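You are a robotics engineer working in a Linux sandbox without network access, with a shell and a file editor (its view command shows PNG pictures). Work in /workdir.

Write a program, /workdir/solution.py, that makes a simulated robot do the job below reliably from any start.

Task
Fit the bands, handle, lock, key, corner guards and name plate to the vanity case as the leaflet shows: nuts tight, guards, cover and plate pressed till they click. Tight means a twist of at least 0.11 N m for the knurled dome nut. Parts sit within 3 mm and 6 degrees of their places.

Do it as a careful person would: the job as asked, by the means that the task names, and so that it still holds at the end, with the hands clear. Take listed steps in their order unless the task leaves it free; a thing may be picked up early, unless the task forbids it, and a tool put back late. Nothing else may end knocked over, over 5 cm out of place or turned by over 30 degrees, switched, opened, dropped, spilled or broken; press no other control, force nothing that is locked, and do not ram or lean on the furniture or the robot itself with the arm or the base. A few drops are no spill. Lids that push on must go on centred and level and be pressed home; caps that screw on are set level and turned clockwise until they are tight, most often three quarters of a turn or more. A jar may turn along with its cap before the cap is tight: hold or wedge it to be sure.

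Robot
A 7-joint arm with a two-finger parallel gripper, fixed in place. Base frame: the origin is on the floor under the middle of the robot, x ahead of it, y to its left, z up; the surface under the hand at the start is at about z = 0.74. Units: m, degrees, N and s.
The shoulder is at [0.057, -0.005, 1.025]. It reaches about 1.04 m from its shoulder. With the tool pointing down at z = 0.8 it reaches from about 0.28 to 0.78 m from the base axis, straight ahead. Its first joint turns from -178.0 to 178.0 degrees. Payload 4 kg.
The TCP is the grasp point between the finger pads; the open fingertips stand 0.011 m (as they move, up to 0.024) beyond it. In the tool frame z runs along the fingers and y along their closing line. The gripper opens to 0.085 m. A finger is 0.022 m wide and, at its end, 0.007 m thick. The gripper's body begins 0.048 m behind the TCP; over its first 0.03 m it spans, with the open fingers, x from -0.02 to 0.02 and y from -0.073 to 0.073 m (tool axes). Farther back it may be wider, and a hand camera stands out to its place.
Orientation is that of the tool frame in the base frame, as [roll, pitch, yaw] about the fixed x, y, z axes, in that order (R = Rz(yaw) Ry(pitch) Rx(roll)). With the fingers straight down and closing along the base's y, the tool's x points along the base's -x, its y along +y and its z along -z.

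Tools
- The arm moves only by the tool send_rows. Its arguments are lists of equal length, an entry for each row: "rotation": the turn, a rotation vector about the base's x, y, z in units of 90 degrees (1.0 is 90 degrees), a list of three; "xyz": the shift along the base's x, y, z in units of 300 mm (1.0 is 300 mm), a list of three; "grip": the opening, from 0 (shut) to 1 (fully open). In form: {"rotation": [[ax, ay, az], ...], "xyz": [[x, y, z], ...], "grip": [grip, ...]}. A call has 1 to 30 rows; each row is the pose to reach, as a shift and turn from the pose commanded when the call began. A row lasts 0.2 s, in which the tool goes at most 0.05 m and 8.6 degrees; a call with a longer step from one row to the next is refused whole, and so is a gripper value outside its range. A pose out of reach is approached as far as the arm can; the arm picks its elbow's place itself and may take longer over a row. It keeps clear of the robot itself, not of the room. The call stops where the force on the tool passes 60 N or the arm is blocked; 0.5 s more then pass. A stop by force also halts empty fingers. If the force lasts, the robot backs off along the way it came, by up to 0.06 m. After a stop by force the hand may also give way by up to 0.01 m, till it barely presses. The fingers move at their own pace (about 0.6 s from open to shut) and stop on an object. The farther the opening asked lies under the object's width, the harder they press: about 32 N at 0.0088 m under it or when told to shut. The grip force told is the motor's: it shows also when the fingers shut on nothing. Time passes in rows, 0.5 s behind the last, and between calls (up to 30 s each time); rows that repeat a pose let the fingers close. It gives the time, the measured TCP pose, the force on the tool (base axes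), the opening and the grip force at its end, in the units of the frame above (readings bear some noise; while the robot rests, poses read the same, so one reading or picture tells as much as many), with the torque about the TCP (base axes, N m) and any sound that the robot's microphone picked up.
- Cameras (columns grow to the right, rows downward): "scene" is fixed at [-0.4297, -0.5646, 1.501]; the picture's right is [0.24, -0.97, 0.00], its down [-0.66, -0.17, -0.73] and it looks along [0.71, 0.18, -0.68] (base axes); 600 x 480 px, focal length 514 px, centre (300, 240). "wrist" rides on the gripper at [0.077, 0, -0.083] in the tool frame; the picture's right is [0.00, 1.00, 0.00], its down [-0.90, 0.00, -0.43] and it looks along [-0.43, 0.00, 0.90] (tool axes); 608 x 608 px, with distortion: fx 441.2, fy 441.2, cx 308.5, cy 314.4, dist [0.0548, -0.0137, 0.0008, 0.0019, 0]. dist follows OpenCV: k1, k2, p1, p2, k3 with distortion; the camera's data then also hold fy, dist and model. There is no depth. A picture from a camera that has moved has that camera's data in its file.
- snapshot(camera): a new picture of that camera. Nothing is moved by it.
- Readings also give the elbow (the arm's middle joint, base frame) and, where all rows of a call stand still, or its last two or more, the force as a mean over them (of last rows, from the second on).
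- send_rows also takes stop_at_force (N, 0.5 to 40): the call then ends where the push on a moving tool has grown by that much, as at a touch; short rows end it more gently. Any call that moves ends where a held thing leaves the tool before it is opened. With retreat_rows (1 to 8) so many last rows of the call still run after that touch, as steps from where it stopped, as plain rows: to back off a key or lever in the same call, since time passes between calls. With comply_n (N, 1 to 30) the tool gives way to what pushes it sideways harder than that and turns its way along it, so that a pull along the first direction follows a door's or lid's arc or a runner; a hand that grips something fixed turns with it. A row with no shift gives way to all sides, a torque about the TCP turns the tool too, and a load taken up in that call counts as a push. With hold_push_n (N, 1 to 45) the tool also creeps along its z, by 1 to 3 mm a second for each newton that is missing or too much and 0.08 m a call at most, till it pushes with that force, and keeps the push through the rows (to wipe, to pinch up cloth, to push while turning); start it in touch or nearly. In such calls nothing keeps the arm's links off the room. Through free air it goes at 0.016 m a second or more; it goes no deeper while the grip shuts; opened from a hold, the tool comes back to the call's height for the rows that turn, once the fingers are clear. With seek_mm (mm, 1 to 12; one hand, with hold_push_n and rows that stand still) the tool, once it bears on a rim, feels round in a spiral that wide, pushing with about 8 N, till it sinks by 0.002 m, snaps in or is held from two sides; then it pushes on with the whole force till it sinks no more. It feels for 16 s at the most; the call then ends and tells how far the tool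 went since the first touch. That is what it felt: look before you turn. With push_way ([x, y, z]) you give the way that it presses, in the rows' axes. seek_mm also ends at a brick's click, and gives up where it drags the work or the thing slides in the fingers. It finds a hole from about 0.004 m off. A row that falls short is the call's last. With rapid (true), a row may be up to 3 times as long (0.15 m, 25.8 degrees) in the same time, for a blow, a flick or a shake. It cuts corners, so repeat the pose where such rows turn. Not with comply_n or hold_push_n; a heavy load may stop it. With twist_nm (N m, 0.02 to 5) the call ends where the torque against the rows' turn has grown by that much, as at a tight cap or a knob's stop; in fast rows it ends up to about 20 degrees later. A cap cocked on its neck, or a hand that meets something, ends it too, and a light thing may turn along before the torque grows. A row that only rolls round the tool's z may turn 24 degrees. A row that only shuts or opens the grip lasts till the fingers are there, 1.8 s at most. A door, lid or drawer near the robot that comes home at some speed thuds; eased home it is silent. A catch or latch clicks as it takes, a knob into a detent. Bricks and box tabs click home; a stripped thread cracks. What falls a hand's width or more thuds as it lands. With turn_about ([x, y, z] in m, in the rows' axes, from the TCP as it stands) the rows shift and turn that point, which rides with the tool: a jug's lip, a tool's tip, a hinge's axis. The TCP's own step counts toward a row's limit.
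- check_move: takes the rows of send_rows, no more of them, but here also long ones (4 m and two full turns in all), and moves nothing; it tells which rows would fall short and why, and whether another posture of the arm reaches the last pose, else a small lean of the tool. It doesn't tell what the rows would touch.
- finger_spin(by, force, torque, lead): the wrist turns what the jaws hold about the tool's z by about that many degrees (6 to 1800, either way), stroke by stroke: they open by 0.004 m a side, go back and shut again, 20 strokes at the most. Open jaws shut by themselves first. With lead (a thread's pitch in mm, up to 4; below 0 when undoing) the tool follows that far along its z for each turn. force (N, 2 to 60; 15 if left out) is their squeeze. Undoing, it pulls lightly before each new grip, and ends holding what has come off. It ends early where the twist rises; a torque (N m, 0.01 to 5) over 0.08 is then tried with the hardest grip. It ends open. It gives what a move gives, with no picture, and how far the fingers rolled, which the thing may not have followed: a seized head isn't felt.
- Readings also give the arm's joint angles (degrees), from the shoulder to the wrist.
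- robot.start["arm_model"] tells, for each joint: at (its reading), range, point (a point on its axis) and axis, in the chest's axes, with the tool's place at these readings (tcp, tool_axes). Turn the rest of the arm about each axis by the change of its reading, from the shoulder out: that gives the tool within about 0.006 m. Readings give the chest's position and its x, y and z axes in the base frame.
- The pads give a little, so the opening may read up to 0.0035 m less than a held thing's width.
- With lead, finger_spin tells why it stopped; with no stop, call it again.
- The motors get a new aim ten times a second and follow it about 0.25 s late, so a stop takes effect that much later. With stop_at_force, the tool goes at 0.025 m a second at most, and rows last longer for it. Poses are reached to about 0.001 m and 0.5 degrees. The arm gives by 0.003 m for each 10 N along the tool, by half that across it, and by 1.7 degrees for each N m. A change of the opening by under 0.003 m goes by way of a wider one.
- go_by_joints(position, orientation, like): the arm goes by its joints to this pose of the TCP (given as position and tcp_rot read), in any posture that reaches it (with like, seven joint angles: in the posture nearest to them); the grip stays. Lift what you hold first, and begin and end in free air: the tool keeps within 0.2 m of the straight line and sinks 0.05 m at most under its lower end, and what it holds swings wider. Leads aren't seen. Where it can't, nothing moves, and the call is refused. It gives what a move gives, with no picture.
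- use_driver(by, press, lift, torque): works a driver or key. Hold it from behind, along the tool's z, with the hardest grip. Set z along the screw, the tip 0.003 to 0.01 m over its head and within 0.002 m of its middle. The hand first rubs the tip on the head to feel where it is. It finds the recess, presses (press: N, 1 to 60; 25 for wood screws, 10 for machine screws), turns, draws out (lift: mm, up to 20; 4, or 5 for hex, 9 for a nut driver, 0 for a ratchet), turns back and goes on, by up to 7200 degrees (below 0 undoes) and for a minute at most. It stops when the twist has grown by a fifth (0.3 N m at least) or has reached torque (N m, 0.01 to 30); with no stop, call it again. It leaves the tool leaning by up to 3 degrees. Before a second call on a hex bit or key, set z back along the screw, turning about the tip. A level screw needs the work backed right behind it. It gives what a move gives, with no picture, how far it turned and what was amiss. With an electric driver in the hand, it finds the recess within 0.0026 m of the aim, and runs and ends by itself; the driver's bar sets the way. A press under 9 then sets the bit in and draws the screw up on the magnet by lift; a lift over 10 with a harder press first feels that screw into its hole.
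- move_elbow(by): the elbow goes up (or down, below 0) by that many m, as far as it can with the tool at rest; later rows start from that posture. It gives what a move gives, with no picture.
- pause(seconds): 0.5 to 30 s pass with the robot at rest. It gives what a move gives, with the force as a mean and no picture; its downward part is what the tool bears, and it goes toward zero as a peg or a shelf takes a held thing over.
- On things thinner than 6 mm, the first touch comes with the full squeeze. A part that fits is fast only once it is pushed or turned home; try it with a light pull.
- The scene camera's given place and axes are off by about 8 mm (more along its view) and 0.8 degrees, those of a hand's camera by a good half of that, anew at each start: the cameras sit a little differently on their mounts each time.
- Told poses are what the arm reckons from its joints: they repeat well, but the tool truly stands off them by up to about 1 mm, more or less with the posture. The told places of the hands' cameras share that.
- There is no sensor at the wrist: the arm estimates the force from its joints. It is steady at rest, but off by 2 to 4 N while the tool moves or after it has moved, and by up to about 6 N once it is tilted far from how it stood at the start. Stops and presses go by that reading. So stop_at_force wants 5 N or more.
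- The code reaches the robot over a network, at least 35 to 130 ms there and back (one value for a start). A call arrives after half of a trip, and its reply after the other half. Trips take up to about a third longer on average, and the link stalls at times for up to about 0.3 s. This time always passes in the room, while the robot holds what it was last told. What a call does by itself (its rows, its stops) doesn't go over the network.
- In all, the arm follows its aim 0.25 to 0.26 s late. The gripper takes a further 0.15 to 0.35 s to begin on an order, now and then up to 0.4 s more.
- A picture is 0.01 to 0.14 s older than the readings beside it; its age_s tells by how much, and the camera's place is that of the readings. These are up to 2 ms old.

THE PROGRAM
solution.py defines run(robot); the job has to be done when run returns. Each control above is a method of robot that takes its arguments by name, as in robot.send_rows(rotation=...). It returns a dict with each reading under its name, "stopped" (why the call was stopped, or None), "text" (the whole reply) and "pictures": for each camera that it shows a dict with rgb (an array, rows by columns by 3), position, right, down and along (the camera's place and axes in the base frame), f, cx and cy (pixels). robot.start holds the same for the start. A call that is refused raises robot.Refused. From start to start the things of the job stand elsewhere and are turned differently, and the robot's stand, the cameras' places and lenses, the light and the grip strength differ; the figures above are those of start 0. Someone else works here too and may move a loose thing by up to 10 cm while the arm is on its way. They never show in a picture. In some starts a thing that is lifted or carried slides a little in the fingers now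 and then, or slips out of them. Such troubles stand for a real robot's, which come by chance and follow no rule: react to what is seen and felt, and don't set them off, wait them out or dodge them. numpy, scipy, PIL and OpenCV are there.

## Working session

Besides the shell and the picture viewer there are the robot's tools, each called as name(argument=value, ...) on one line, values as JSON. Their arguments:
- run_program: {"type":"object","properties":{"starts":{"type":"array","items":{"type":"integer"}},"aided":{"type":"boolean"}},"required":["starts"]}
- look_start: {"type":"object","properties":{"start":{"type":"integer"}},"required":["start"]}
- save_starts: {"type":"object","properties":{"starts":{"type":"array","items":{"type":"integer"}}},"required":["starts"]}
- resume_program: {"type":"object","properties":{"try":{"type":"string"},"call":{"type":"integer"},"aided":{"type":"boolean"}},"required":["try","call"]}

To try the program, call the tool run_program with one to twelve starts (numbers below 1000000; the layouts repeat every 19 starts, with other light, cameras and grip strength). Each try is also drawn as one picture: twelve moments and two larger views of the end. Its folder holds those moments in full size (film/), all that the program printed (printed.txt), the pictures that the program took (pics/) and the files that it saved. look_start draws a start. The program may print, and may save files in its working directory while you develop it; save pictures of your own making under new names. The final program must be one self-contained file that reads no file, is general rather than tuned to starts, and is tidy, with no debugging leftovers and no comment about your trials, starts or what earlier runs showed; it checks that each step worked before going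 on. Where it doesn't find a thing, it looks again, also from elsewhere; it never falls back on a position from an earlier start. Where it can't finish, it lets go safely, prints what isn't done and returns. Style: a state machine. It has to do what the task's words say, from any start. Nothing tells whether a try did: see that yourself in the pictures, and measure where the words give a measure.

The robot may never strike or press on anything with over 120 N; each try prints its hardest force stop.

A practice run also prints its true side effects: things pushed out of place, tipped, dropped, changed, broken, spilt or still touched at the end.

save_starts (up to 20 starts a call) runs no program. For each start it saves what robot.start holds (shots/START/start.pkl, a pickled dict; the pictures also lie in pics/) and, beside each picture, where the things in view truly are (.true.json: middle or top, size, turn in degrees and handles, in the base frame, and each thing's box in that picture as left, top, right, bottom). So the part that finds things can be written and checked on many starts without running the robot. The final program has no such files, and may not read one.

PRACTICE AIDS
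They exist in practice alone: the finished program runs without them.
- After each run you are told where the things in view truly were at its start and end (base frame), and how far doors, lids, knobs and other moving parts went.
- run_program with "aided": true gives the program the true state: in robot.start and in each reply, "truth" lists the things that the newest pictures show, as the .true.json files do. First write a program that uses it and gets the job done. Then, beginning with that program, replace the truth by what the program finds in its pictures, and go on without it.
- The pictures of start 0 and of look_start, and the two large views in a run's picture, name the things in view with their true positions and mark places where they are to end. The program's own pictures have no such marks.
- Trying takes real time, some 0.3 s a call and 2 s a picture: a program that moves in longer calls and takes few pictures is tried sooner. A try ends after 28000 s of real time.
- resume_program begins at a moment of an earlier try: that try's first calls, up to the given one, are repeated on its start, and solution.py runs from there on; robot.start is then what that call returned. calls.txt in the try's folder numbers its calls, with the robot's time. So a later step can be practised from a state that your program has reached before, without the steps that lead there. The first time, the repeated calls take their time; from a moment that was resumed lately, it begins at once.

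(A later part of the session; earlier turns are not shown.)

```bash
cd /workdir && wc -l src/*.py && cat src/h_job.py
```

```text
   88 src/a_geom.py
  103 src/b_shape.py
  143 src/c_parts.py
  272 src/d_view.py
  287 src/e_arm.py
  144 src/f_plan.py
  302 src/g_find.py
  299 src/h_job.py
 1638 total
# ---------------------------------------------------------------- the job

class State(Enum):
    SURVEY = auto()
    CALIBRATE = auto()
    CHOOSE = auto()
    SEARCH = auto()
    INSPECT = auto()
    PLAN = auto()
    PICK = auto()
    SET_ASIDE = auto()
    PLACE = auto()
    PRESS = auto()
    SCREW = auto()
    VERIFY = auto()
    RECOVER = auto()
    FINISH = auto()
    END = auto()


TABLE_GUESS = 0.74
SURVEY_HEIGHT = 0.48
SURVEY_STOPS = [(0.43, a) for a in (54, 18, -18, -54)] + [(0.70, a) for a in (-60, -36, -12, 12, 36, 60)]
CALIBRATION_STOPS = ((0.27, -140, 25), (0.25, -70, 8), (0.25, 0, 30), (0.22, 0, 0), (0.25, 70, 8), (0.27, 140, 25))


class Job:
    def __init__(self, robot):
        self.arm = Arm(robot)
        self.todo = list(LEAFLET_STEPS)
        self.table = None
        self.cast = np.zeros(2)
        self.views = []         # the latest pictures of what is being worked on
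        self.part = None
        self.grasp = None
        self.step = None
        self.held = None        # the pose of the part in the tool's frame
        self.setbacks = 0

    def run(self):
        state = State.SURVEY
        while state is not State.END:
            dbg("==", state.name, self.todo and self.todo[0][0].name); keep(self, state.name)  #DBG
            try:
                state = getattr(self, state.name.lower())()
            except (Setback, self.arm.robot.Refused) as setback:
                dbg("SETBACK", state.name, setback, show=True)  #DBG
                self.setbacks += 1
                state = State.END if state is State.FINISH else State.RECOVER if self.setbacks < 6 else State.FINISH
        if self.todo:
            print("Not done:", ", ".join(kind.name for kind, _ in self.todo))

    # ------------------------------------------------------------ looking

    def look(self):
        view = self.arm.look()
        view.balance(self.cast)
        return view

    def look_at(self, points, distance, earlier=(), without=None, **options):
        T = viewpoint(points, distance, self.table.room(without), self.arm.joints, [v.eye for v in earlier], **options)
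        self.arm.travel(T, self.table.room())
        if self.arm.asked < WIDE_OPEN:
            self.arm.grip(WIDE_OPEN)
        return self.look()

    def sweep(self, middle):
        """Pictures from high up of the table to both sides of a heading."""
        self.arm.line(moved(self.arm.aim, UP * max(TABLE_GUESS + 0.37 - self.arm.aim[2, 3], 0)))
        views = []
        for radius, bearing in SURVEY_STOPS:
            eye = shift(*SHOULDER[:2], TABLE_GUESS + SURVEY_HEIGHT) @ turn("z", middle + bearing) @ shift(radius)
            T = eye @ turn("z", -90) @ turn("x", 180) @ inv(CAMERA_MOUNT)
            if joints_for(T) is not None:
                self.arm.jump(T)
                views.append(self.look())
        return views

    def survey(self):
        scene = View(self.arm.robot.snapshot(camera="scene")["pictures"]["scene"])
        rough, = spot_oblong([scene], "red", TABLE_GUESS + CASE_SIZE[2] * MM, *CASE_SIZE[:2])
        self.views = self.sweep(heading((rough.pose if rough.score > 0.3 else self.arm.pose)[:3, 3] - SHOULDER))
        self.cast = self.cast + colour_cast(self.views)
        for view in self.views:
            view.balance(self.cast)
        case = find_case(self.views, TABLE_GUESS)
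        dbg("case", case)  #DBG
        if case.score < 0.2:
            raise Setback("the case is not to be seen")
        self.table = Table(case.pose)
        self.table.fixtures += find_leaflet(self.views, self.table.level)
        return State.CALIBRATE

    def calibrate(self):
        """Find how the hand's camera sits from pictures of the case, and then all things in the pictures so far."""
        case, room = self.table.case.pose, self.table.room()
        views, fits = [], []
        for distance, facing, tilt in CALIBRATION_STOPS:
            facing += heading(case[:3, 3] - SHOULDER)
            poses = [aimed(case[:3, 3], case[:3, 3] + d * (turn("z", facing) @ turn("y", a))[:3, 2], facing)
                     for d in (distance, distance + 0.05) for a in (tilt, tilt - 12, tilt + 12)]
            free = [T for T in poses if joints_for(T) is not None and room.clearance(T, WIDE_OPEN) > 45]
            if free:
                self.arm.travel(free[0], room)
                views.append(self.look())
                guesses = [moved(case, z * UP) @ turn("z", a + b) for z in (0, -0.008, 0.008) for a in (0, 180) for b in (0, -2, 2)]
                fits.append(home_in(CASE, views[-1:], guesses, 0.025, leeway(10, 10, 2, 2)))
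                dbg("calibration", fits[-1])  #DBG
        good = [(view, found.pose) for view, found in zip(views, fits) if found.score > 0.7]
        if len(good) < 4:
            raise Setback("the case is not where it was")
        self.arm.camera_error, case = hand_eye(*zip(*good))
        dbg("hand eye", self.arm.camera_error, case)  #DBG
        self.views += views
        for view in self.views:
            view.camera = view.tool @ CAMERA_MOUNT @ self.arm.camera_error
        self.table = table = Table(case)
        table.fixtures += find_leaflet(self.views, table.level)
        table.trays = find_trays(self.views, table.level)
        table.bare = floor_map(self.views, "table", table.level) > 0
        table.take_stock(self.views)
        dbg("stock", len(table.fixtures), len(table.trays), len(table.loose), *table.loose)  #DBG
        return State.CHOOSE

    def choose(self):
        if not self.todo:
            return State.FINISH
        parts = [part for part in self.table.loose if part.kind is self.todo[0][0]]
        if not parts:
            return State.SEARCH
        self.part = max(parts, key=lambda part: part.score - 0.2 * len(part.failed))
        return State.INSPECT

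    def search(self):
        self.table.take_stock(self.sweep(heading(self.table.case.pose[:3, 3] - SHOULDER)))
        if not any(part.kind is self.todo[0][0] for part in self.table.loose):
            raise Setback(f"no {self.todo[0][0].name} is to be seen")
        return State.CHOOSE

    def inspect(self):
        """Measure the part's pose from two sides."""
        part, table = self.part, self.table
        self.views = []
        for _ in range(2):
            self.views.append(self.look_at(apply(part.pose, part.shape.corners), 0.165 + 0.8 * part.shape.radius, self.views, part))
        found = table.match(part.kind, self.views, part.middle, 0.01, without=part, hint=part.pose)
        dbg("match", found)  #DBG
        if found.score < RECOGNISED - 0.2:
            table.loose.remove(part)
            table.take_stock(self.views)
            raise Setback(f"the {part.kind.name} is not where it was")
        part.pose = table.refine(part, self.views, found.pose).pose
        dbg("part", part)  #DBG
        return State.PLAN

    def plan(self):
        part, table = self.part, self.table
        steps = [step for step in self.todo if step[0] is part.kind]
        goals = [(T, 0.0) for _, place in steps for T in part.kind.twins(table.case.pose @ place)]
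        room = table.room(part)
        self.grasp = best_grasp(part.kind, part.pose, goals, room, part.failed, 1 if part.kind is NUT else 90)
        self.step = self.grasp and min(steps, key=lambda step: gap(table.case.pose @ step[1], self.grasp.goal)[0])
        if self.grasp is None or self.grasp.cost > 4 + 3 * part.set_aside:
            goals = interim_goals(part.kind, part.pose, table.free_spots(part))
            if (grasp := best_grasp(part.kind, part.pose, goals, room, part.failed)) is not None:
                self.grasp, self.step = grasp, None
        if self.grasp is None:
            raise Setback(f"there is no way to take the {part.kind.name}")
        dbg("grasp", self.grasp.pinch, self.grasp.tool, self.grasp.opening, self.grasp.cost, self.step and self.step[1], self.grasp.goal)  #DBG
        return State.PICK

    # ------------------------------------------------------------ handling

    def pick(self):
        arm, part, grasp, table = self.arm, self.part, self.grasp, self.table
        arm.grip(grasp.opening)
        arm.travel(part.pose @ grasp.tool @ shift(z=-0.035), table.room())
        view = self.look()
        found = table.refine(part, [view, *self.views], part.pose)
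        last = agreement(part.shape, table.unblocked([view], part.middle, part.shape.radius, part), found.pose, 2)
        dbg("before grasp", found, last)  #DBG
        part.pose = found.pose
        take = part.pose @ grasp.tool
        arm.line(take @ shift(z=-0.015))
        if arm.feel(take, 10, 0.004) and gap(arm.pose, take)[0] > 2 * MM:
            raise Setback("the fingers have met something")
        dbg("at grasp", inv(take) @ arm.pose)  #DBG
        self.held = inv(arm.pose) @ part.pose
        arm.grip(grasp.pinch.width - 10)
        table.loose.remove(part)
        arm.load = apply(self.held, part.shape.corners)
        arm.line(moved(arm.aim, 0.03 * UP), step=0.01)
        if abs(arm.opening - grasp.pinch.width + 1) > 3.5:
            raise Setback(f"the {part.kind.name} is not in the fingers")
        self.held = inv(grasp.tool)
        return State.PLACE if self.step else State.SET_ASIDE

    def set_aside(self):
        """Put the part down where it can be taken in a better way."""
        arm, part, table = self.arm, self.part, self.table
        arm.travel(moved(self.grasp.goal @ inv(self.held), 0.03 * UP), table.room())
        self.see_held(self.look())
        arm.line(moved(self.grasp.goal @ inv(self.held), 0.005 * UP))
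        if not arm.feel(moved(arm.aim, -0.014 * UP), 5):
            raise Setback("there is nothing to set the part down on")
        part.pose = arm.pose @ self.held
        part.set_aside += 1
        self.let_go()
        table.loose.append(part)
        return State.INSPECT

    def see_held(self, view):
        part, pinch = self.part, self.grasp.pinch
        axes = view.tool @ shift(*(self.held @ pinch.axes)[:3, 3])
        sigma = np.r_[2 * MM, 0.5 * MM, 0.4 * MM, np.radians([2, 3, 2])]
        found = fit(part.shape, [view.among_fingers()], view.tool @ self.held, sigma, axes=axes)
        dbg("held", found, inv(axes) @ found.pose @ inv(view.tool @ self.held) @ axes)  #DBG
        shot(view.among_fingers(), [(part.shape, found.pose)], "held")  #DBG
        self.held = inv(view.tool) @ found.pose

    def see_case(self, views):
        table = self.table
        things = table.mounted() + table.loose
        seen = [view.screened([planes for thing in things + ([] if self.held is None else [Thing(self.part.shape, view.tool @ self.held)])
                               if thing.middle[2] > table.case.pose[2, 3] - 0.01 for planes in thing.planes]) for view in views]
        found = fit(CASE, seen, table.case.pose, leeway(0.7, 0.5, 0.1, 0.2))
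        dbg("case", found, inv(table.case.pose) @ found.pose)  #DBG
        table.case.pose = found.pose

    def place(self):
        arm, part, table = self.arm, self.part, self.table
        place = inv(table.case.pose) @ self.grasp.goal

        def over(height):
            aside = np.clip(height / 12, 0, 1.7) * MM if part.kind is GUARD else 0
            return table.case.pose @ place @ shift(aside, aside, height * MM) @ inv(self.held)

        for height in (part.kind.entry + 45, part.kind.entry + 5):
            arm.travel(over(height), table.room())
            view = self.look()
            self.see_held(view)
            self.see_case([view])
        arm.line(over(part.kind.entry + 3))
        arm.feel(over(-4), 6)
        if (inv(table.case.pose @ place) @ arm.pose @ self.held)[2, 3] > 2.5 * MM and part.kind not in (NUT, GUARD):
            dbg("blocked", inv(table.case.pose @ place) @ arm.pose @ self.held, arm.force)  #DBG
            arm.push(10, seek_mm=3)
            dbg(arm.reading["text"][:150], arm.reading["text"][-200:])  #DBG
        dbg("seated", inv(table.case.pose @ place) @ arm.pose @ self.held, arm.force)  #DBG
        self.look()  #DBG
        if part.kind.fastening == "press":
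            for push in (7, 11, 15, 20, 28, 36):
                arm.push(push)
                dbg("pressed", push, inv(table.case.pose @ place) @ arm.pose @ self.held, arm.force)  #DBG
                if arm.heard("click", "snap"):
                    break
        part.pose = arm.pose @ self.held
        if part.kind.fastening == "screw":
            return State.SCREW
        self.let_go()
        return State.VERIFY

    def screw(self):
        arm = self.arm
        for _ in range(3):
            arm.note(arm.robot.finger_spin(by=50, torque=0.15, lead=0.8))
            dbg("spin", inv(self.table.case.pose) @ arm.pose, arm.reading["text"])  #DBG
        self.let_go()
        return State.VERIFY

    def let_go(self):
        arm = self.arm
        arm.grip(self.grasp.pinch.width + LET_GO)
        self.held = arm.load = None
        arm.line(arm.aim @ shift(z=-0.035), step=0.012)

    def verify(self):
        part, table = self.part, self.table
        views = []
        for _ in range(2):
            views.append(self.look_at(apply(part.pose, part.shape.corners), 0.18 + 0.6 * part.shape.radius, views))
        self.see_case(views)
        found = fit(part.shape, table.unblocked(views, part.middle, part.shape.radius), part.pose, leeway(2, 2, 3, 3))
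        dbg("verify", found, inv(table.case.pose @ self.step[1]) @ found.pose, show=True)  #DBG
        shot(views[0], [(part.shape, found.pose), (CASE, table.case.pose)], "verify")  #DBG
        part.pose = inv(table.case.pose) @ found.pose
        table.fitted.append(part)
        self.todo = [step for step in self.todo if step is not self.step]
        return State.CHOOSE

    def recover(self):
        return State.FINISH

    def finish(self):
        return State.END


def run(robot):
    Job(robot).run()
```

```bash
cd /workdir && cat src/a_geom.py src/b_shape.py src/c_parts.py
```

```text
import copy
import heapq
import itertools
from dataclasses import dataclass, field
from enum import Enum, auto

import cv2
import numpy as np
from scipy.optimize import least_squares
from scipy.spatial import ConvexHull, cKDTree
from scipy.spatial.transform import Rotation

MM = 1e-3
UP = np.array([0.0, 0.0, 1.0])


# ---------------------------------------------------------------- poses (4 x 4 matrices)

def unit(v):
    v = np.asarray(v, float)
    return v / np.maximum(np.linalg.norm(v, axis=-1, keepdims=True), 1e-12)


def pose(rotation=None, position=(0, 0, 0)):
    T = np.eye(4)
    if rotation is not None:
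        T[:3, :3] = rotation
    T[:3, 3] = position
    return T


def shift(x=0.0, y=0.0, z=0.0):
    return pose(None, (x, y, z))


def turn(axis, degrees):
    i, j = {"x": (1, 2), "y": (2, 0), "z": (0, 1)}[axis]
    c, s = np.cos(np.radians(degrees)), np.sin(np.radians(degrees))
    T = np.eye(4)
    T[i, i], T[i, j], T[j, i], T[j, j] = c, -s, s, c
    return T


def inv(T):
    return pose(T[:3, :3].T, -T[:3, :3].T @ T[:3, 3])


def apply(T, points):
    return np.asarray(points, float) @ T[:3, :3].T + T[:3, 3]


def moved(T, by):
    return pose(T[:3, :3], T[:3, 3] + by)


def nudge(step):
    """The pose of a small step: three shifts (m) and a rotation vector (rad)."""
    return pose(Rotation.from_rotvec(step[3:]).as_matrix(), step[:3])


def rotvec(T):
    return Rotation.from_matrix(T[:3, :3]).as_rotvec()


def gap(A, B):
    """Distance (m) and angle (degrees) between two poses."""
    cos = (np.sum(A[:3, :3] * B[:3, :3]) - 1) / 2
    return np.linalg.norm(A[:3, 3] - B[:3, 3]), np.degrees(np.arccos(np.clip(cos, -1, 1)))


def between(A, B, share):
    partial = Rotation.from_rotvec(share * rotvec(B @ inv(A))).as_matrix()
    return pose(partial @ A[:3, :3], A[:3, 3] + share * (B[:3, 3] - A[:3, 3]))


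def heading(v):
    return np.degrees(np.arctan2(v[1], v[0]))


def lean(v):
    """Angle of a unit vector from the vertical."""
    return np.degrees(np.arccos(np.clip(v[2], -1, 1)))


def wrap(degrees, period=360.0):
    return (degrees + period / 2) % period - period / 2


# ---------------------------------------------------------------- shapes (given in mm)

def box(x0, x1, y0, y1, z0, z1):
    return np.array(list(itertools.product((x0, x1), (y0, y1), (z0, z1))), float)


def slab(length, width, z0, z1, x=0.0, y=0.0):
    return box(x - length / 2, x + length / 2, y - width / 2, y + width / 2, z0, z1)


def ring(radius, z, x=0.0, y=0.0, sides=24):
    a = np.arange(sides) * 2 * np.pi / sides
    return np.c_[x + radius * np.cos(a), y + radius * np.sin(a), np.full(sides, z)]


def frame(length, width, z, x=0.0, y=0.0):
    return np.array([[x + a * length / 2, y + b * width / 2, z]
                     for a, b in ((1, 1), (-1, 1), (-1, -1), (1, -1))])


def lathe(profile, x=0.0, y=0.0, sides=24):
    return np.vstack([ring(radius, z, x, y, sides) for radius, z in profile])


def planes_of(corners):
    """The faces of a convex solid as rows (normal, offset); inside is below zero."""
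    planes = ConvexHull(corners).equations
    return planes[np.unique(planes.round(6) + 0.0, axis=0, return_index=True)[1]]


def depth_outside(planes, points):
    return (points @ planes[:, :3].T + planes[:, 3]).max(axis=-1)


def shadowed(planes, points, eye, slack=0.15 * MM):
    """Which of the points a convex solid hides from the eye."""
    start = points @ planes[:, :3].T + planes[:, 3] + slack
    rate = (eye - points) @ planes[:, :3].T
    rate = np.where(np.abs(rate) < 1e-12, 1e-12, rate)
    cross = -start / rate
    enter = np.where(rate < 0, cross, 0).max(axis=1)
    leave = np.where(rate > 0, cross, 1).min(axis=1)
    return np.maximum(enter, 0) < np.minimum(leave, 1)


class Shape:
    """A thing as convex solids, with outlines drawn on its upward faces, sampled along its edges.

    marks are outlines at which the colour changes, seams are bright lines; both are closed loops.
    Solids in mute hide what is behind them but show no edges of their own.
    """

    def __init__(self, solids, marks=(), seams=(), mute=(), spacing=1.5, creases=0.5):
        self.solids = [np.asarray(s, float) * MM for s in (*solids, *mute)]
        self.planes = [planes_of(s) for s in self.solids]
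        self.corners = np.vstack(self.solids)
        self.middle = (self.corners.min(axis=0) + self.corners.max(axis=0)) / 2
        self.radius = np.linalg.norm(self.corners - self.middle, axis=1).max()
        self.spacing = spacing * MM
        rows = [self._solid_edges(i, creases) for i in range(len(solids))]
        for loops, bright in ((marks, 0), (seams, 1)):
            for loop in loops:
                for a, b in zip(loop * MM, np.roll(loop, -1, axis=0) * MM):
                    rows.append(self._sample(a, b, UP, UP, 1.0, bright))
        table = np.vstack(rows)
        self.point, self.along, self.left, self.right = (table[:, i:i + 3] for i in (0, 3, 6, 9))
        self.crease, self.bright = table[:, 12], table[:, 13] > 0

    def _sample(self, a, b, left, right, crease, bright):
        n = max(1, round(np.linalg.norm(b - a) / self.spacing))
        points = a + np.outer((np.arange(n) + 0.5) / n, b - a)
        return np.c_[points, np.tile([*(b - a) / n, *left, *right, crease, bright], (n, 1))]

    def _solid_edges(self, index, creases):
        corners = self.solids[index]
        hull = ConvexHull(corners)
        rows = []
        for face, neighbours in enumerate(hull.neighbors):
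            for k, other in enumerate(neighbours):
                left, right = hull.equations[face, :3], hull.equations[other, :3]
                if other > face and left @ right < 0.9999:
                    a, b = corners[np.delete(hull.simplices[face], k)]
                    rows.append(self._sample(a, b, left, right, creases * (left @ right < 0.5), 0))
        table = np.vstack(rows)
        free = np.ones(len(table), bool)
        points, left, right = table[:, :3], table[:, 6:9], table[:, 9:12]
        for planes in self.planes[:index] + self.planes[index + 1:]:
            for way in (left, right):
                free &= depth_outside(planes, points + 0.1 * MM * way) > 0.06 * MM
        return table[free]

    def edges_from(self, eye):
        """The samples seen from the eye (in the shape's frame), and how sharp each should be."""
        sight = eye - self.point
        a = np.einsum("ij,ij->i", sight, self.left) > 0
        b = np.einsum("ij,ij->i", sight, self.right) > 0
        weight = np.where(a != b, 1.0, (a & b) * self.crease)
        seen = np.flatnonzero(weight)
        for planes in self.planes:
            seen = seen[~shadowed(planes, self.point[seen], eye)]
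        return seen, weight[seen]


# ---------------------------------------------------------------- the kit (sizes in mm)

@dataclass
class Pinch:
    """A way to have a part between the pads."""
    centre: tuple           # the point midway between the pads
    spin: float             # the closing line, as a turn of the part's y about its z
    width: float
    depth: float            # how far past the centre the fingertips should reach
    floor: float = None     # a level of the part that the fingertips have to stay above
    cost: float = 0.0

    @property
    def axes(self):
        return shift(*np.multiply(self.centre, MM)) @ turn("z", self.spin) @ turn("x", 180)


@dataclass(eq=False)
class Kind:
    name: str
    shape: Shape
    material: str
    symmetry: float         # the turn about z after which the part is the same; 0 if it is round
    pinches: list
    rests: list             # how it can lie: the lean of its z, and the heading in it of the side that is up
    entry: float            # how far over its seat it first meets the case
    fastening: str = None

    def lying(self, tilt, side):
        """The pose in which it leans so, with its middle over the origin and its foot at z = 0."""
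        T = turn("y", -tilt) @ turn("z", -side) @ shift(*-self.shape.middle)
        return moved(T, -UP * apply(T, self.shape.corners)[:, 2].min())

    def twins(self, T):
        """All poses in which the part stands as it does at T."""
        return [T @ turn("z", a) for a in np.arange(0, 360, self.symmetry or 15)]

    def misfit(self, A, B):
        """Distance and angle between two poses of the part, its symmetry allowed for."""
        distance = np.linalg.norm(apply(A, self.shape.middle) - apply(B, self.shape.middle))
        if not self.symmetry:
            return distance, lean(A[:3, :3].T @ B[:3, 2])
        return distance, min(gap(A, twin)[1] for twin in self.twins(B))


def guard_shape():
    wall = np.array([[x, y, z] for x in (0, 3)
                     for y, z in ((3, 0), (-27.5, 0), (-27.5, -10), (-17.8, -17.8), (3, -17.8))])
    top = np.array([[x, y, z] for z in (0, 3)
                    for x, y in ((3, 3), (-27.5, 3), (-27.5, -18.5), (-18.5, -27.5), (3, -27.5))])
    knob = lathe([(9.47, 3), (9.47, 11.25), (6.5, 14.7), (3.9, 15.5), (0.5, 16)], -13.75, -13.75)
    return Shape([top, wall, wall[:, [1, 0, 2]], knob], spacing=1)


def handle_shape():
    angle = np.radians([4, 17, 31, 45, 60, 75, 90, 105, 120, 135, 149, 163, 176])
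    radius = np.array([50.35, 49.8, 48.8, 47.4, 44.65, 41.65, 40.25])
    path = np.r_[radius, radius[-2::-1]][:, None] * np.c_[np.cos(angle), np.sin(angle)] + (0, 0.3)
    section = ring(6.9, 0, sides=16)
    hoops = [np.c_[x + section[:, 0] * dz, section[:, 1], z - section[:, 0] * dx]
             for (x, z), (dx, dz) in zip(path, unit(np.gradient(path, axis=0)))]
    tabs = [box(s * 44.1, s * 89.6, -8.9, 8.9, 0, 3.4) for s in (1, -1)]
    lips = [box(s * 84.3, s * 89.6, -8.9, 8.9, 3.4, 7.2) for s in (1, -1)]
    return Shape(tabs + lips + [np.vstack(pair) for pair in zip(hoops, hoops[1:])], creases=0.3)


def key_shape():
    head = np.array([[s * x, y, z] for s in (1, -1) for y in (-1.1, 1.1)
                     for x, z in ((4.1, 15.7), (10.7, 23.3), (10.7, 32.4), (7.1, 36))])
    return Shape([head, slab(8.2, 2.2, 0, 15.7)], spacing=1, creases=1)


def stud_holes(z):
    return [ring(3.27, z, 0, y) for y in (-28, 28)]


GUARD = Kind("corner guard", guard_shape(), "brass", 360,
             [Pinch((-13.75, -13.75, 8), a, 19, 4, 3) for a in range(0, 180, 15)]
             + [Pinch((-12.25, -12.25, -3), 45, 43.5, 8, cost=2)]
             + [Pinch((-12.25, -4, -1), 90, 31, 8, cost=2), Pinch((-4, -12.25, -1), 0, 31, 8, cost=2)],
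             [(42.2, 45), (131, 180), (131, 270), (116, 45), (146, 225), (90, 0), (90, 90), (90, 180), (90, 270)], 18, "press")
BAND = Kind("band", Shape([slab(27.5, 169.3, 0, 4)], stud_holes(4),
                          [np.array([[x, -80, 4], [x, 80, 4]]) for x in (-11.25, 11.25)]), "leather", 180,
            [Pinch((0, y, 2), 90, 28, 2, cost=abs(y) / 15) for y in (0, -15, 15)], [(0, 0)], 23)
SADDLE = Kind("saddle", Shape([box(-10.85, 10.85, s * 9.85, s * 38.75, 0, 7.75) for s in (1, -1)]
                              + [slab(21.7, 19.7, 0, 3.3)], stud_holes(7.75), spacing=1), "steel", 180,
              [Pinch((0, 0, 2), 90, 22, 2), Pinch((0, 0, 4), 0, 78, 4, cost=3)], [(0, 0), (180, 0), (90, 0)], 19)
HANDLE = Kind("handle", handle_shape(), "leather", 180,
              [Pinch((0, 0, 40.5), 0, 14, 9)], [(0, 0), (93, 90)], 5)
BRIDGE = Kind("bridge", Shape([slab(19.8, 77.6, 0, 3.5), np.vstack([slab(14, 19.4, 3.5, 10.5), slab(11, 16.4, 3.5, 12)])],
                              stud_holes(3.5), spacing=1), "brass", 180,
              [Pinch((0, 0, 8.5), 0, 19.5, 3, 3.5), Pinch((0, 0, 8.5), 90, 14, 3, 3.5),
               Pinch((0, 0, 2), 90, 20, 2, cost=1), Pinch((0, 0, 2), 0, 78, 4, cost=4)], [(0, 0), (180, 0), (113, 0)], 11)
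NUT = Kind("nut", Shape([lathe([(8.93, 0), (8.93, 9), (6.6, 12.65), (3.8, 14.7), (0.5, 15.6)])], spacing=1), "brass", 0,
           [Pinch((0, 0, 5.5), a, 18, 3.5) for a in range(0, 180, 15)], [(0, 0), (90, 0)], 8, "screw")
BARREL = Kind("lock barrel", Shape([slab(29.2, 17.2, 0, 9.1), slab(18.3, 12.3, 9.1, 20.7)], [frame(9.5, 3.6, 20.7)],
                                   spacing=1, creases=1), "dark", 180,
              [Pinch((0, 0, 16), 0, 12.5, 5, 9.5), Pinch((0, 0, 16), 90, 18.5, 5, 9.5, cost=0.3),
               Pinch((0, 0, 5), 90, 30, 5, cost=2), Pinch((0, 0, 5), 0, 18, 5, cost=2)], [(0, 0), (96, 90), (115, 0), (180, 0)], 10)
PLATE = Kind("name plate", Shape([slab(49.5, 23.5, 0, 7)], [frame(42.1, 16.1, 7)], spacing=1), "brass", 180,
             [Pinch((0, 0, 4), 0, 24, 3), Pinch((0, 0, 4), 90, 50, 3, cost=0.5)], [(0, 0), (180, 90), (90, 90)], 3, "press")
COVER = Kind("lock cover", Shape([slab(42.3, 30.4, 0, 13.4)], [frame(20.7, 14.85, 13.4)], spacing=1), "brass", 180,
             [Pinch((0, 0, 8), 0, 31, 5), Pinch((0, 0, 8), 90, 43, 5, cost=0.3)], [(0, 0), (180, 90), (90, 90), (90, 0)], 21, "press")
KEY = Kind("key", key_shape(), "steel", 180,
           [Pinch((0, 0, 29), 0, 2.2, 7), Pinch((0, 0, 28), 90, 21.5, 5, cost=2)], [(0, 0), (90, 90)], 12)

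CASE_SIZE = np.array([300, 170, 85])
STUDS = [(x, y) for x in (-70, 70) for y in (-28, 28)]
LOCK_Y, PLATE_Y = -56, 54
CASE = Shape([lathe([(2.5, 0), (2.5, 19.8), (1.7, 22.5)], x, y, 12) for x, y in STUDS],
             [ring(4, 0.2, x, y) for x in (-135.9, 135.9) for y in (-70.95, 70.95)]
             + [frame(44.4, 18.4, 2.8, 0, PLATE_Y), frame(36.3, 24.3, 9.45, 0, LOCK_Y), frame(30.9, 18.9, 9.45, 0, LOCK_Y)],
             [frame(286, 156, 0)], [slab(36.3, 24.3, 0, 9.45, 0, LOCK_Y)], spacing=2)
CASE_BODY = Shape([slab(*CASE_SIZE[:2], -CASE_SIZE[2], 0), *(solid / MM for solid in CASE.solids)], spacing=3)
CASE_TRIM = CASE.solids + [MM * solid for solid in (
    slab(45, 19, 0, 3, 0, PLATE_Y), *(slab(30, 6, -85, 0, x, y) for x in (-70, 70) for y in (-86, 86)))]

BOARD = slab(248.3, 308.4, 0, 9)
RAIL_TRAY = Shape([BOARD] + [slab(229, width, 9, 18, 0, y) for y, width in ((-104.8, 7.7), (-20, 7.7), (57.9, 5.8), (93.8, 5.8))],
                  spacing=3)
KEY_STAND = (74.65, -9.8)
BLOCK_TRAY = Shape([BOARD, slab(139, 13.6, 9, 18, -40, 57.1)]
                   + [slab(25.6, 25.6, 9, 31, x, -111.6) for x in (-88, -30, 28, 86)]
                   + [slab(29.5, 6.15, 9, 21, KEY_STAND[0], KEY_STAND[1] + y) for y in (-4.8, 4.8)], spacing=3)
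LEAFLET_LEAN = turn("y", 30)
LEAFLET = Shape([apply(LEAFLET_LEAN, box(0, 3, -211, 211, 0, 298))], spacing=4)
LEAFLET_STAND = Shape([np.vstack([box(0, 152, -211, 211, 0, 0), box(148, 152, -211, 211, 260, 260)])], spacing=5)


def seat(x, y, z, spin=0):
    return shift(x * MM, y * MM, z * MM) @ turn("z", spin)


LEAFLET_STEPS = (
    [(GUARD, seat(x, y, -0.8, spin)) for x, y, spin in ((150, 85, 0), (-150, 85, 90), (-150, -85, 180), (150, -85, 270))]
    + [(BAND, seat(x, 0, 0)) for x in (-70, 70)]
    + [(SADDLE, seat(x, 0, 4)) for x in (-70, 70)]
    + [(HANDLE, seat(0, 0, 7.4))]
    + [(BRIDGE, seat(x, 0, 11.8)) for x in (-70, 70)]
    + [(NUT, seat(x, y, 15.3)) for x, y in STUDS]
    + [(BARREL, seat(0, LOCK_Y, 0)), (PLATE, seat(0, PLATE_Y, 0)), (COVER, seat(0, LOCK_Y, 0)), (KEY, seat(0, LOCK_Y, 9))])
```

```bash
cd /workdir && cat src/d_view.py src/f_plan.py
```

```text
# ---------------------------------------------------------------- pictures

class View:
    """One picture with the pose of its camera."""

    def __init__(self, picture):
        axes = np.c_[picture["right"], picture["down"], picture["along"]]
        self.camera = pose(Rotation.from_matrix(axes).as_matrix(), picture["position"])
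        self.tool, self.fingers = None, []
        self.focal = np.array([picture["f"], picture.get("fy", picture["f"])])
        self.centre = np.array([picture["cx"], picture["cy"]]) - 0.5
        self.lens = np.array(picture.get("dist", np.zeros(5)), float)
        self.rgb = np.ascontiguousarray(picture["rgb"], np.uint8)
        self.whole = np.pad(np.ones(np.subtract(self.rgb.shape[:2], (8, 6)), np.uint8), ((5, 3), (3, 3)))
        self.open = self.whole.copy()
        self.screens = []
        lab = cv2.cvtColor(self.rgb.astype(np.float32) / 255, cv2.COLOR_RGB2Lab)
        self.colour = np.dstack([cv2.GaussianBlur(lab[..., 0], (0, 0), 0.7),
                                 cv2.GaussianBlur(lab[..., 1:], (0, 0), 0.9) * np.float32([1.7, 1])])
        self.cast = np.zeros(2)
        self._edge_maps, self._materials = {}, {}

    @property
    def eye(self):
        return self.camera[:3, 3]

    def pixels(self, points):
        """Where points given in the camera's frame show."""
        xy = np.clip(points[..., :2] / np.maximum(points[..., 2:], 1e-3), -1.5, 1.5)
        x, y = xy[..., 0], xy[..., 1]
        k1, k2, p1, p2, k3 = self.lens
        r = x * x + y * y
        scale = 1 + r * (k1 + r * (k2 + r * k3))
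        return np.stack([x * scale + 2 * p1 * x * y + p2 * (r + 2 * x * x),
                         y * scale + p1 * (r + 2 * y * y) + 2 * p2 * x * y], -1) * self.focal + self.centre

    def project(self, points):
        return self.pixels(apply(inv(self.camera), points))

    def rays(self, pixels):
        flat = (np.asarray(pixels, float).reshape(-1, 1, 2) - self.centre) / self.focal
        xy = cv2.undistortPoints(flat, np.eye(3), self.lens).reshape(-1, 2)
        rays = unit(np.c_[xy, np.ones(len(xy))]) @ self.camera[:3, :3].T
        return rays.reshape(*np.shape(pixels)[:-1], 3)

    def on_level(self, pixels, z):
        rays = self.rays(pixels)
        return self.eye + rays * (z - self.eye[2]) / np.minimum(rays[..., 2:], -1e-3)

    def cover_of(self, solids):
        """The mask of the pixels that convex solids cover."""
        mask = np.zeros_like(self.whole)
        for corners in solids:
            cv2.fillConvexPoly(mask, cv2.convexHull(np.round(self.project(corners)).astype(np.int32)), 1)
        return mask

    def blank(self, solids):
        self.open = self.open & (1 - cv2.dilate(self.cover_of(solids), np.ones((9, 9), np.uint8)))

    def screened(self, screens):
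        """The same picture, in which these solids hide what is behind them."""
        view = copy.copy(self)
        view.screens = screens
        return view

    def among_fingers(self):
        """The same picture, for a thing in the hand."""
        view = self.screened([planes_of(corners) for corners in self.fingers])
        view.open, view._edge_maps = self.whole, {}
        return view

    def traced(self, mask):
        """The same picture, with no edges but those of a mask."""
        view = copy.copy(self)
        view.colour, view._edge_maps = np.dstack([cv2.GaussianBlur(np.float32(20 * mask), (0, 0), 1)] * 3), {}
        return view

    def tints(self):
        """For each pixel the logarithms of red over green, of green over blue, and of green."""
        red, green, blue = cv2.split(np.log(cv2.GaussianBlur(self.rgb.astype(np.float32), (0, 0), 0.8) + 8))
        return np.array([red - green - self.cast[0], green - blue - self.cast[1], green], np.float32)

    def balance(self, cast):
        self.cast, self._materials = cast, {}

    def material(self, name):
        """The mask of the pixels that have the colour of a material."""
        if not self._materials:
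            red, yellow, light = self.tints()
            warm = (red > 0.08) & (yellow > 0.25) & (yellow - red < 0.4) & (red - yellow < 0.1)
            green = np.uint8((red < -0.09) & (yellow > 0.07) & (yellow < 0.4) & (light > 3.6))
            _, labels, stats, _ = cv2.connectedComponentsWithStats(green)
            expanse = cv2.dilate(green & (stats[labels, 4] > 0.03 * green.size), np.ones((5, 5), np.uint8))
            self._materials.update(
                table=green & (red > -0.3) & (light > 4.2), red=np.uint8(red - yellow > 0.27), wood=np.uint8(warm),
                paper=np.uint8((np.abs(red) < 0.08) & (np.abs(yellow - 0.07) < 0.09) & (light > 4.7)),
                print=cv2.morphologyEx(np.uint8(red > -0.09), cv2.MORPH_CLOSE, np.ones((7, 7))),
                brass=self._patches(yellow - np.maximum(red, 0) > 0.42),
                leather=self._patches(warm & (red > 0.28)),
                dark=self._patches((yellow < 0.04) & (red < 0.08) & (light < 4.9)),
                steel=self._patches((red < 0.14) & (yellow < 0.28) & (yellow > 0) & (light > 4.3) & (expanse == 0)))
        return self._materials[name]

    def _patches(self, mask):
        """The mask with its specks left out and its holes filled."""
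        mask = cv2.morphologyEx(np.uint8(mask), cv2.MORPH_CLOSE, np.ones((3, 3))) & self.open
        outlines, _ = cv2.findContours(mask, cv2.RETR_EXTERNAL, cv2.CHAIN_APPROX_SIMPLE)
        small = [line for line in outlines if cv2.contourArea(line) < 0.06 * mask.size]
        return cv2.morphologyEx(cv2.drawContours(mask, small, -1, 1, -1), cv2.MORPH_OPEN, np.ones((5, 5)))

    def shows(self, pixels, mask=None):
        rows, columns = self.open.shape
        u = np.clip(np.round(pixels[..., 0]).astype(int), 0, columns - 1)
        v = np.clip(np.round(pixels[..., 1]).astype(int), 0, rows - 1)
        return (self.open if mask is None else mask)[v, u] > 0

    def outline(self, shape, T):
        """The edge samples of a thing at T that show: indices, pixels, normals, weights (px)."""
        seen, weight = shape.edges_from(apply(inv(T), self.eye))
        points = apply(T, shape.point[seen])
        pixels = self.project(points)
        along = self.project(points + shape.along[seen] @ T[:3, :3].T) - pixels
        keep = self.shows(pixels)
        for planes in self.screens:
            keep &= ~shadowed(planes, points, self.eye, 0.0)
        weight = weight * np.linalg.norm(along, axis=1)
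        return seen[keep], pixels[keep], unit(along[keep, ::-1] * (1, -1)), weight[keep]

    def edges_near(self, pixels, normals, bright, reach):
        """For each sample the likeliest edge across it: its offset (px) and how clear it is (0 to 1)."""
        step = 0.5 if reach < 6 else 1.0
        lag = round(1 / step)
        offsets = np.arange(-reach - 3, reach + 3.01, step)
        grid = pixels[:, None] + offsets[:, None] * normals[:, None]
        sideways = (normals[:, ::-1] * (1, -1))[:, None]
        profile = sum(cv2.remap(self.colour, (grid + k * sideways).astype(np.float32), None, cv2.INTER_CUBIC,
                                borderMode=cv2.BORDER_REPLICATE) for k in (-1.5, 0, 1.5)) / 3
        strength = np.linalg.norm(np.roll(profile, -lag, 1) - np.roll(profile, lag, 1), axis=2)
        pale = profile[..., 0] - 0.3 * profile[..., 1]
        flanks = np.roll(pale, 3 * lag, 1), np.roll(pale, -3 * lag, 1)
        ridge = (pale - sum(flanks) / 2) * (pale > np.maximum(*flanks) + 0.5)
        strength = np.where(bright[:, None], np.maximum(2 * ridge, 0), strength)
        before, after = np.roll(strength, 1, 1), np.roll(strength, -1, 1)
        clear = strength ** 2 / (strength ** 2 + FAINT_EDGE ** 2)
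        peak = (strength >= before) & (strength > after) & (np.abs(offsets) <= reach)
        liking = peak * clear * strength ** 0.25 * np.exp(-(offsets / reach) ** 2)
        pick = np.arange(len(pixels)), liking.argmax(axis=1)
        bend = np.minimum(before[pick] + after[pick] - 2 * strength[pick], -1e-6)
        between_steps = np.clip((before[pick] - after[pick]) / (2 * bend), -0.5, 0.5)
        return offsets[pick[1]] + step * between_steps, clear[pick] * peak[pick]

    def edge_maps(self, slack):
        """For each of several directions, how near every pixel is to an edge facing that way."""
        if slack not in self._edge_maps:
            gx = cv2.Sobel(self.colour, cv2.CV_32F, 1, 0, scale=0.25)
            gy = cv2.Sobel(self.colour, cv2.CV_32F, 0, 1, scale=0.25)
            xx, yy, xy = (cv2.GaussianBlur(g.sum(axis=2), (0, 0), 0.8) for g in (gx * gx, gy * gy, gx * gy))
            power = np.hypot(xx - yy, 2 * xy)
            clear = self.open * power / (power + FAINT_EDGE ** 2)
            facing = np.arctan2(2 * xy, xx - yy)
            disc = cv2.getStructuringElement(cv2.MORPH_ELLIPSE, (2 * (slack // 2) + 1,) * 2)
            maps = []
            for k in range(DIRECTIONS):
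                agree = np.maximum(np.cos(facing - 2 * np.pi * k / DIRECTIONS), 0) ** 3
                spread = cv2.dilate((clear * agree).astype(np.float32), disc)
                maps.append(cv2.GaussianBlur(spread, (0, 0), slack / 2))
            self._edge_maps[slack] = np.uint8(255 * np.array(maps))
        return self._edge_maps[slack]


FAINT_EDGE = 4.0
DIRECTIONS = 12


# ---------------------------------------------------------------- fitting shapes to pictures

@dataclass
class Fit:
    pose: np.ndarray
    score: float = 0.0      # the share of the outline that lies on edges
    length: float = 0.0     # the length of outline that shows (px)
    doubt: np.ndarray = None    # the covariance of the step that led to the pose


def leeway(across, up, tilt, spin):
    """How far a pose may be off: mm across and up, degrees of tilt and of spin."""
    return np.r_[across * MM, across * MM, up * MM, np.radians([tilt, tilt, spin])]


def agreement(shape, views, T, within=1.2):
    """The share of the outline of a thing at T that lies on edges, and that outline's length."""
    on_edge = length = 0.0
    for view in views:
        seen, pixels, normals, weight = view.outline(shape, T)
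        if len(seen):
            offset, clear = view.edges_near(pixels, normals, shape.bright[seen], 3)
            on_edge += np.sum(weight * clear * np.exp(-0.5 * (offset / within) ** 2))
            length += weight.sum()
    return on_edge / max(length, 1.0), length


def fit(shape, views, guess, sigma, reaches=(8, 5, 3, 2), axes=None, start=None):
    """Slide a thing from a guessed pose until its outline lies on the edges in the pictures.

    sigma is the leeway of the guess, taken in the frame axes (at first the base's, through the thing).
    """
    axes = shift(*apply(guess, shape.middle)) if axes is None else axes
    local = inv(axes) @ guess
    step = np.zeros(6)
    if start is not None:
        away = inv(axes) @ start @ inv(local)
        step = np.r_[away[:3, 3], rotvec(away)]
    prior = np.diag(1 / np.square(sigma))
    normal_matrix = prior
    for reach in reaches:
        here = axes @ nudge(step)
        rows = []
        for view in views:
            seen, pixels, normals, weight = view.outline(shape, here @ local)
            if len(seen) < 4:
                continue
            offset, clear = view.edges_near(pixels, normals, shape.bright[seen], reach)
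            points = apply(local, shape.point[seen])
            slopes = [np.sum((view.project(apply(axes @ nudge(step + d), points)) - pixels) * normals, 1) / 1e-5
                      for d in np.eye(6) * 1e-5]
            rows.append(np.c_[np.transpose(slopes), offset, weight * clear])
        if not rows:
            break
        table = np.vstack(rows)
        slopes, offset, weight = table[:, :6], table[:, 6], table[:, 7] * EDGE_WORTH
        change = np.zeros(6)
        for scale in (1.0, 0.6, 0.4, 0.3, 0.3):
            trust = weight / (1 + ((offset - slopes @ change) / (scale * reach)) ** 2) ** 1.5
            normal_matrix = slopes.T @ (slopes * trust[:, None]) + prior
            change = np.linalg.solve(normal_matrix, slopes.T @ (trust * offset) - prior @ step)
        step = step + change
    T = axes @ nudge(step) @ local
    return Fit(T, *agreement(shape, views, T), np.linalg.inv(normal_matrix))


EDGE_WORTH = 0.5


def search(shape, view, guesses, radius, slack=3, count=3):
    """Shift each guessed pose sideways by up to radius (m); give the few that lie best on edges."""
    maps = view.edge_maps(slack)
    found = []
    for T in guesses:
        seen, pixels, normals, weight = view.outline(shape, T)
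        if len(seen) < 8:
            continue
        middle = apply(T, shape.middle)
        span = int(radius * view.focal[0] / np.linalg.norm(middle - view.eye)) + 1
        even = np.searchsorted(np.cumsum(weight), (np.arange(90) + 0.5) / 90 * weight.sum())
        ways = np.round(np.arctan2(normals[even, 1], normals[even, 0]) / np.pi * DIRECTIONS).astype(int)
        total = np.zeros((2 * span + 1, 2 * span + 1), np.float32)
        for (u, v), way in zip(np.round(pixels[even]).astype(int) - span, ways % DIRECTIONS):
            patch = maps[way, max(v, 0):v + 2 * span + 1, max(u, 0):u + 2 * span + 1]
            top, left = max(-v, 0), max(-u, 0)
            total[top:top + patch.shape[0], left:left + patch.shape[1]] += patch
        _, best, _, place = cv2.minMaxLoc(total)
        there = view.on_level(view.project(middle) + place - span, middle[2])
        found.append((best / 90 / 255, moved(T, there - middle)))
    chosen = []
    for score, T in sorted(found, key=lambda item: -item[0]):
        if all(d > 0.3 * shape.radius or a > 20 for d, a in (gap(T, other.pose) for other in chosen)):
            chosen.append(Fit(T, score))
        if len(chosen) == count:
            break
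    return chosen


# ---------------------------------------------------------------- choosing grasps and viewpoints

@dataclass
class Grasp:
    pinch: Pinch
    tool: np.ndarray        # the tool's pose in the part's frame
    opening: float          # of the fingers as they come (mm)
    goal: np.ndarray        # where the part is to go
    cost: float


LET_GO = 5.0
TIP_MARGIN = 0.7


def pad_place(pinch, axes, floors):
    """Where on the pads the pinch's centre is best had, if the fingertips are to stay above the floors.

    Gives how far the centre then is inside the pads' rim, off their middle and behind their tips (mm).
    """
    across = np.arange(-10.5, 10.6, 0.5)
    depth = np.full(len(across), float(pinch.depth))
    for normal, height in floors:
        nx, ny, nz = normal @ axes[:3, :3]
        room = (height - TIP_MARGIN - PAD_HALF_WIDTH * abs(nx) - across * nx
                - (pinch.width / 2 + LET_GO / 2 + PAD_THICKNESS) * abs(ny))
        depth = np.minimum(depth, room / max(-nz, 1e-3))
    bite = np.minimum(depth, PAD_HALF_WIDTH - np.abs(across))
    best = np.argmax(bite - 0.05 * np.abs(across))
    return bite[best], across[best], depth[best]


def strain(T, q):
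    """How awkward a pose is for the arm."""
    return (lean(-T[:3, 2]) / 40) ** 2 + max(abs(q[6]) - 120, 0) / 60 + max(32 - q[3], q[3] - 120, 0) / 20 + max(30 - q[5], 0) / 20


def best_grasp(kind, at, goals, room, failed=(), steepest=90):
    """The best grasp with which a part can be taken where it is and set down at one of the goals.

    goals holds pairs of a pose and a cost; grasps like those that have failed count as worse.
    """
    def floor(T, centre):
        return T[2, :3], ((centre - kind.shape.corners / MM) @ T[2, :3]).max()

    queue, ticket = [], itertools.count()
    for pinch, pitch, flip in itertools.product(kind.pinches, np.arange(-180, 180, 6), (0, 180)):
        axes = pinch.axes @ turn("y", pitch) @ turn("z", flip)
        if lean(-at[:3, :3] @ axes[:3, 2]) > 72 or (q := joints_for(at @ axes @ shift(z=-0.02))) is None:
            continue
        own = [] if pinch.floor is None else [(UP, pinch.centre[2] - pinch.floor)]
        floors = own + [floor(at, pinch.centre)]
        cost = (pinch.cost + strain(at @ axes, q) + min(abs(pitch), 180 - abs(pitch)) / 20
                + sum(max(1.5 - gap(axes, other)[1] / 20, 0) for other in failed))
        for goal, goal_cost in goals:
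            tilt = lean(-goal[:3, :3] @ axes[:3, 2])
            if tilt <= min(steepest, 72):
                queue.append((cost + goal_cost + (tilt / 40) ** 2, next(ticket), pinch, axes, floors, goal))
    heapq.heapify(queue)

    def free_way(T, opening):
        gaps = [room.clearance(T, opening)]
        for back in (0.012, 0.03):
            gaps.append(room.clearance(T @ shift(z=-back), opening) if min(gaps) > 0.3 else 0)
        return min(gaps[1:]) if min(gaps) > 0.3 else 0

    best, ways_in = None, {}
    while queue and (best is None or queue[0][0] < best.cost):
        cost, _, pinch, axes, floors, goal = heapq.heappop(queue)
        bite, across, deepest = pad_place(pinch, axes, floors + [floor(goal, pinch.centre)])
        for depth in deepest - np.arange(0, bite - 0.2, 1.0):
            tool = axes @ shift(-across * MM, 0, (depth - fingertip(pinch.width)) * MM)
            take, give = at @ tool, goal @ tool
            key = tool.round(4).tobytes()
            if key not in ways_in:
                ways_in[key] = (0, 0)
                if all(joints_for(T) is not None for T in (take, take @ shift(z=-0.035), moved(take, 0.03 * UP))):
                    openings = np.minimum(pinch.width + np.array([6, 12]), WIDE_OPEN)
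                    ways_in[key] = max((min(free_way(take, w), (w - pinch.width) / 2), w) for w in openings)
            room_in, opening = ways_in[key]
            if not room_in:
                continue
            q = joints_for(give)
            if q is None or joints_for(moved(give, 0.07 * UP)) is None:
                break
            room_out = min(free_way(give, min(pinch.width + LET_GO, WIDE_OPEN)), 6)
            if room_out:
                cost += (1 - min(bite, depth) / pinch.depth + 3 / room_in + 3 / room_out - 1
                         + strain(give, q) - (lean(-give[:3, 2]) / 40) ** 2)
                if best is None or cost < best.cost:
                    best = Grasp(pinch, tool, opening, goal, cost)
                break
    return best


def interim_goals(kind, at, spots):
    """Poses, with costs, in which a part may be set down to be taken anew: upright, or else less overturned."""
    up = at[2, :3]
    attitudes = [(kind.lying(*kind.rests[0])[2, :3], 0.0)]
    if lean(up) > 75:
        toward = unit(up * (1, 1, 0)) if lean(up) < 165 else np.array([0.0, 1.0, 0.0])
        attitudes += [(unit(UP + np.tan(np.radians(a)) * toward), 1 + a / 12) for a in (0, 12, 24)]
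        attitudes += [(twin[2, :3], 6.0) for tilt, side in kind.rests[1:] if tilt < lean(up) - 20
                      for twin in kind.twins(kind.lying(tilt, side))[:2]]
    goals = []
    for (way, cost), (place, spot_cost), spin in itertools.product(attitudes, spots, range(0, 360, 30)):
        outward = heading(place - SHOULDER)
        T = shift(*place) @ turn("z", outward + spin) @ kind.lying(lean(way), heading(way))
        goals.append((T, cost + spot_cost + 3 * max(T[:3, 2] @ turn("z", outward)[:3, 0], 0)))
    return goals


def aimed(target, eye, facing):
    """The tool's pose at which its camera sees the target from the eye, the picture's top heading so."""
    along = unit(target - eye)
    right = unit(np.cross(along, turn("z", facing)[:3, 0]))
    return pose(np.c_[right, np.cross(along, right), along], eye) @ turn("x", -9) @ inv(CAMERA_MOUNT)


def viewpoint(points, distance, room, joints, earlier=(), steep=(0, 17, 32)):
    """A free pose from which the points show well, and from another side than from the earlier eyes."""
    target = (points.min(axis=0) + points.max(axis=0)) / 2
    radius = np.linalg.norm(points - target, axis=1).max()
    outward = heading(target - SHOULDER)
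    options = []
    for tilt, farther in itertools.product(steep, (0, 0.04, 0.09)):
        for bearing in range(0, 360, 45 if tilt else 360):
            way = (turn("z", outward + bearing) @ turn("y", tilt))[:3, 2]
            eye = target + (distance + farther) * way
            hidden = np.zeros(len(points), bool)
            for planes in screens(room.things, eye, target, radius):
                hidden |= shadowed(planes, points, eye, -2 * MM * (depth_outside(planes, points).min() > 3 * MM))
            alike = sum(max(28 - np.degrees(np.arccos(min(way @ unit(e - target), 1))), 0) for e in earlier)
            for facing in range(-135, 136, 45):
                T = aimed(target, eye, outward + facing)
                if (q := joints_for(T)) is not None:
                    cost = 8 * hidden.mean() + alike / 6 + farther / 0.05 + np.abs(q - joints).max() / 100
                    options.append((cost + 0.3 * strain(T, q), T))
    for _, T in sorted(options, key=lambda option: option[0]):
        if room.clearance(T, WIDE_OPEN) > 25:
            return T
    raise Setback("there is no free place to look from")
```

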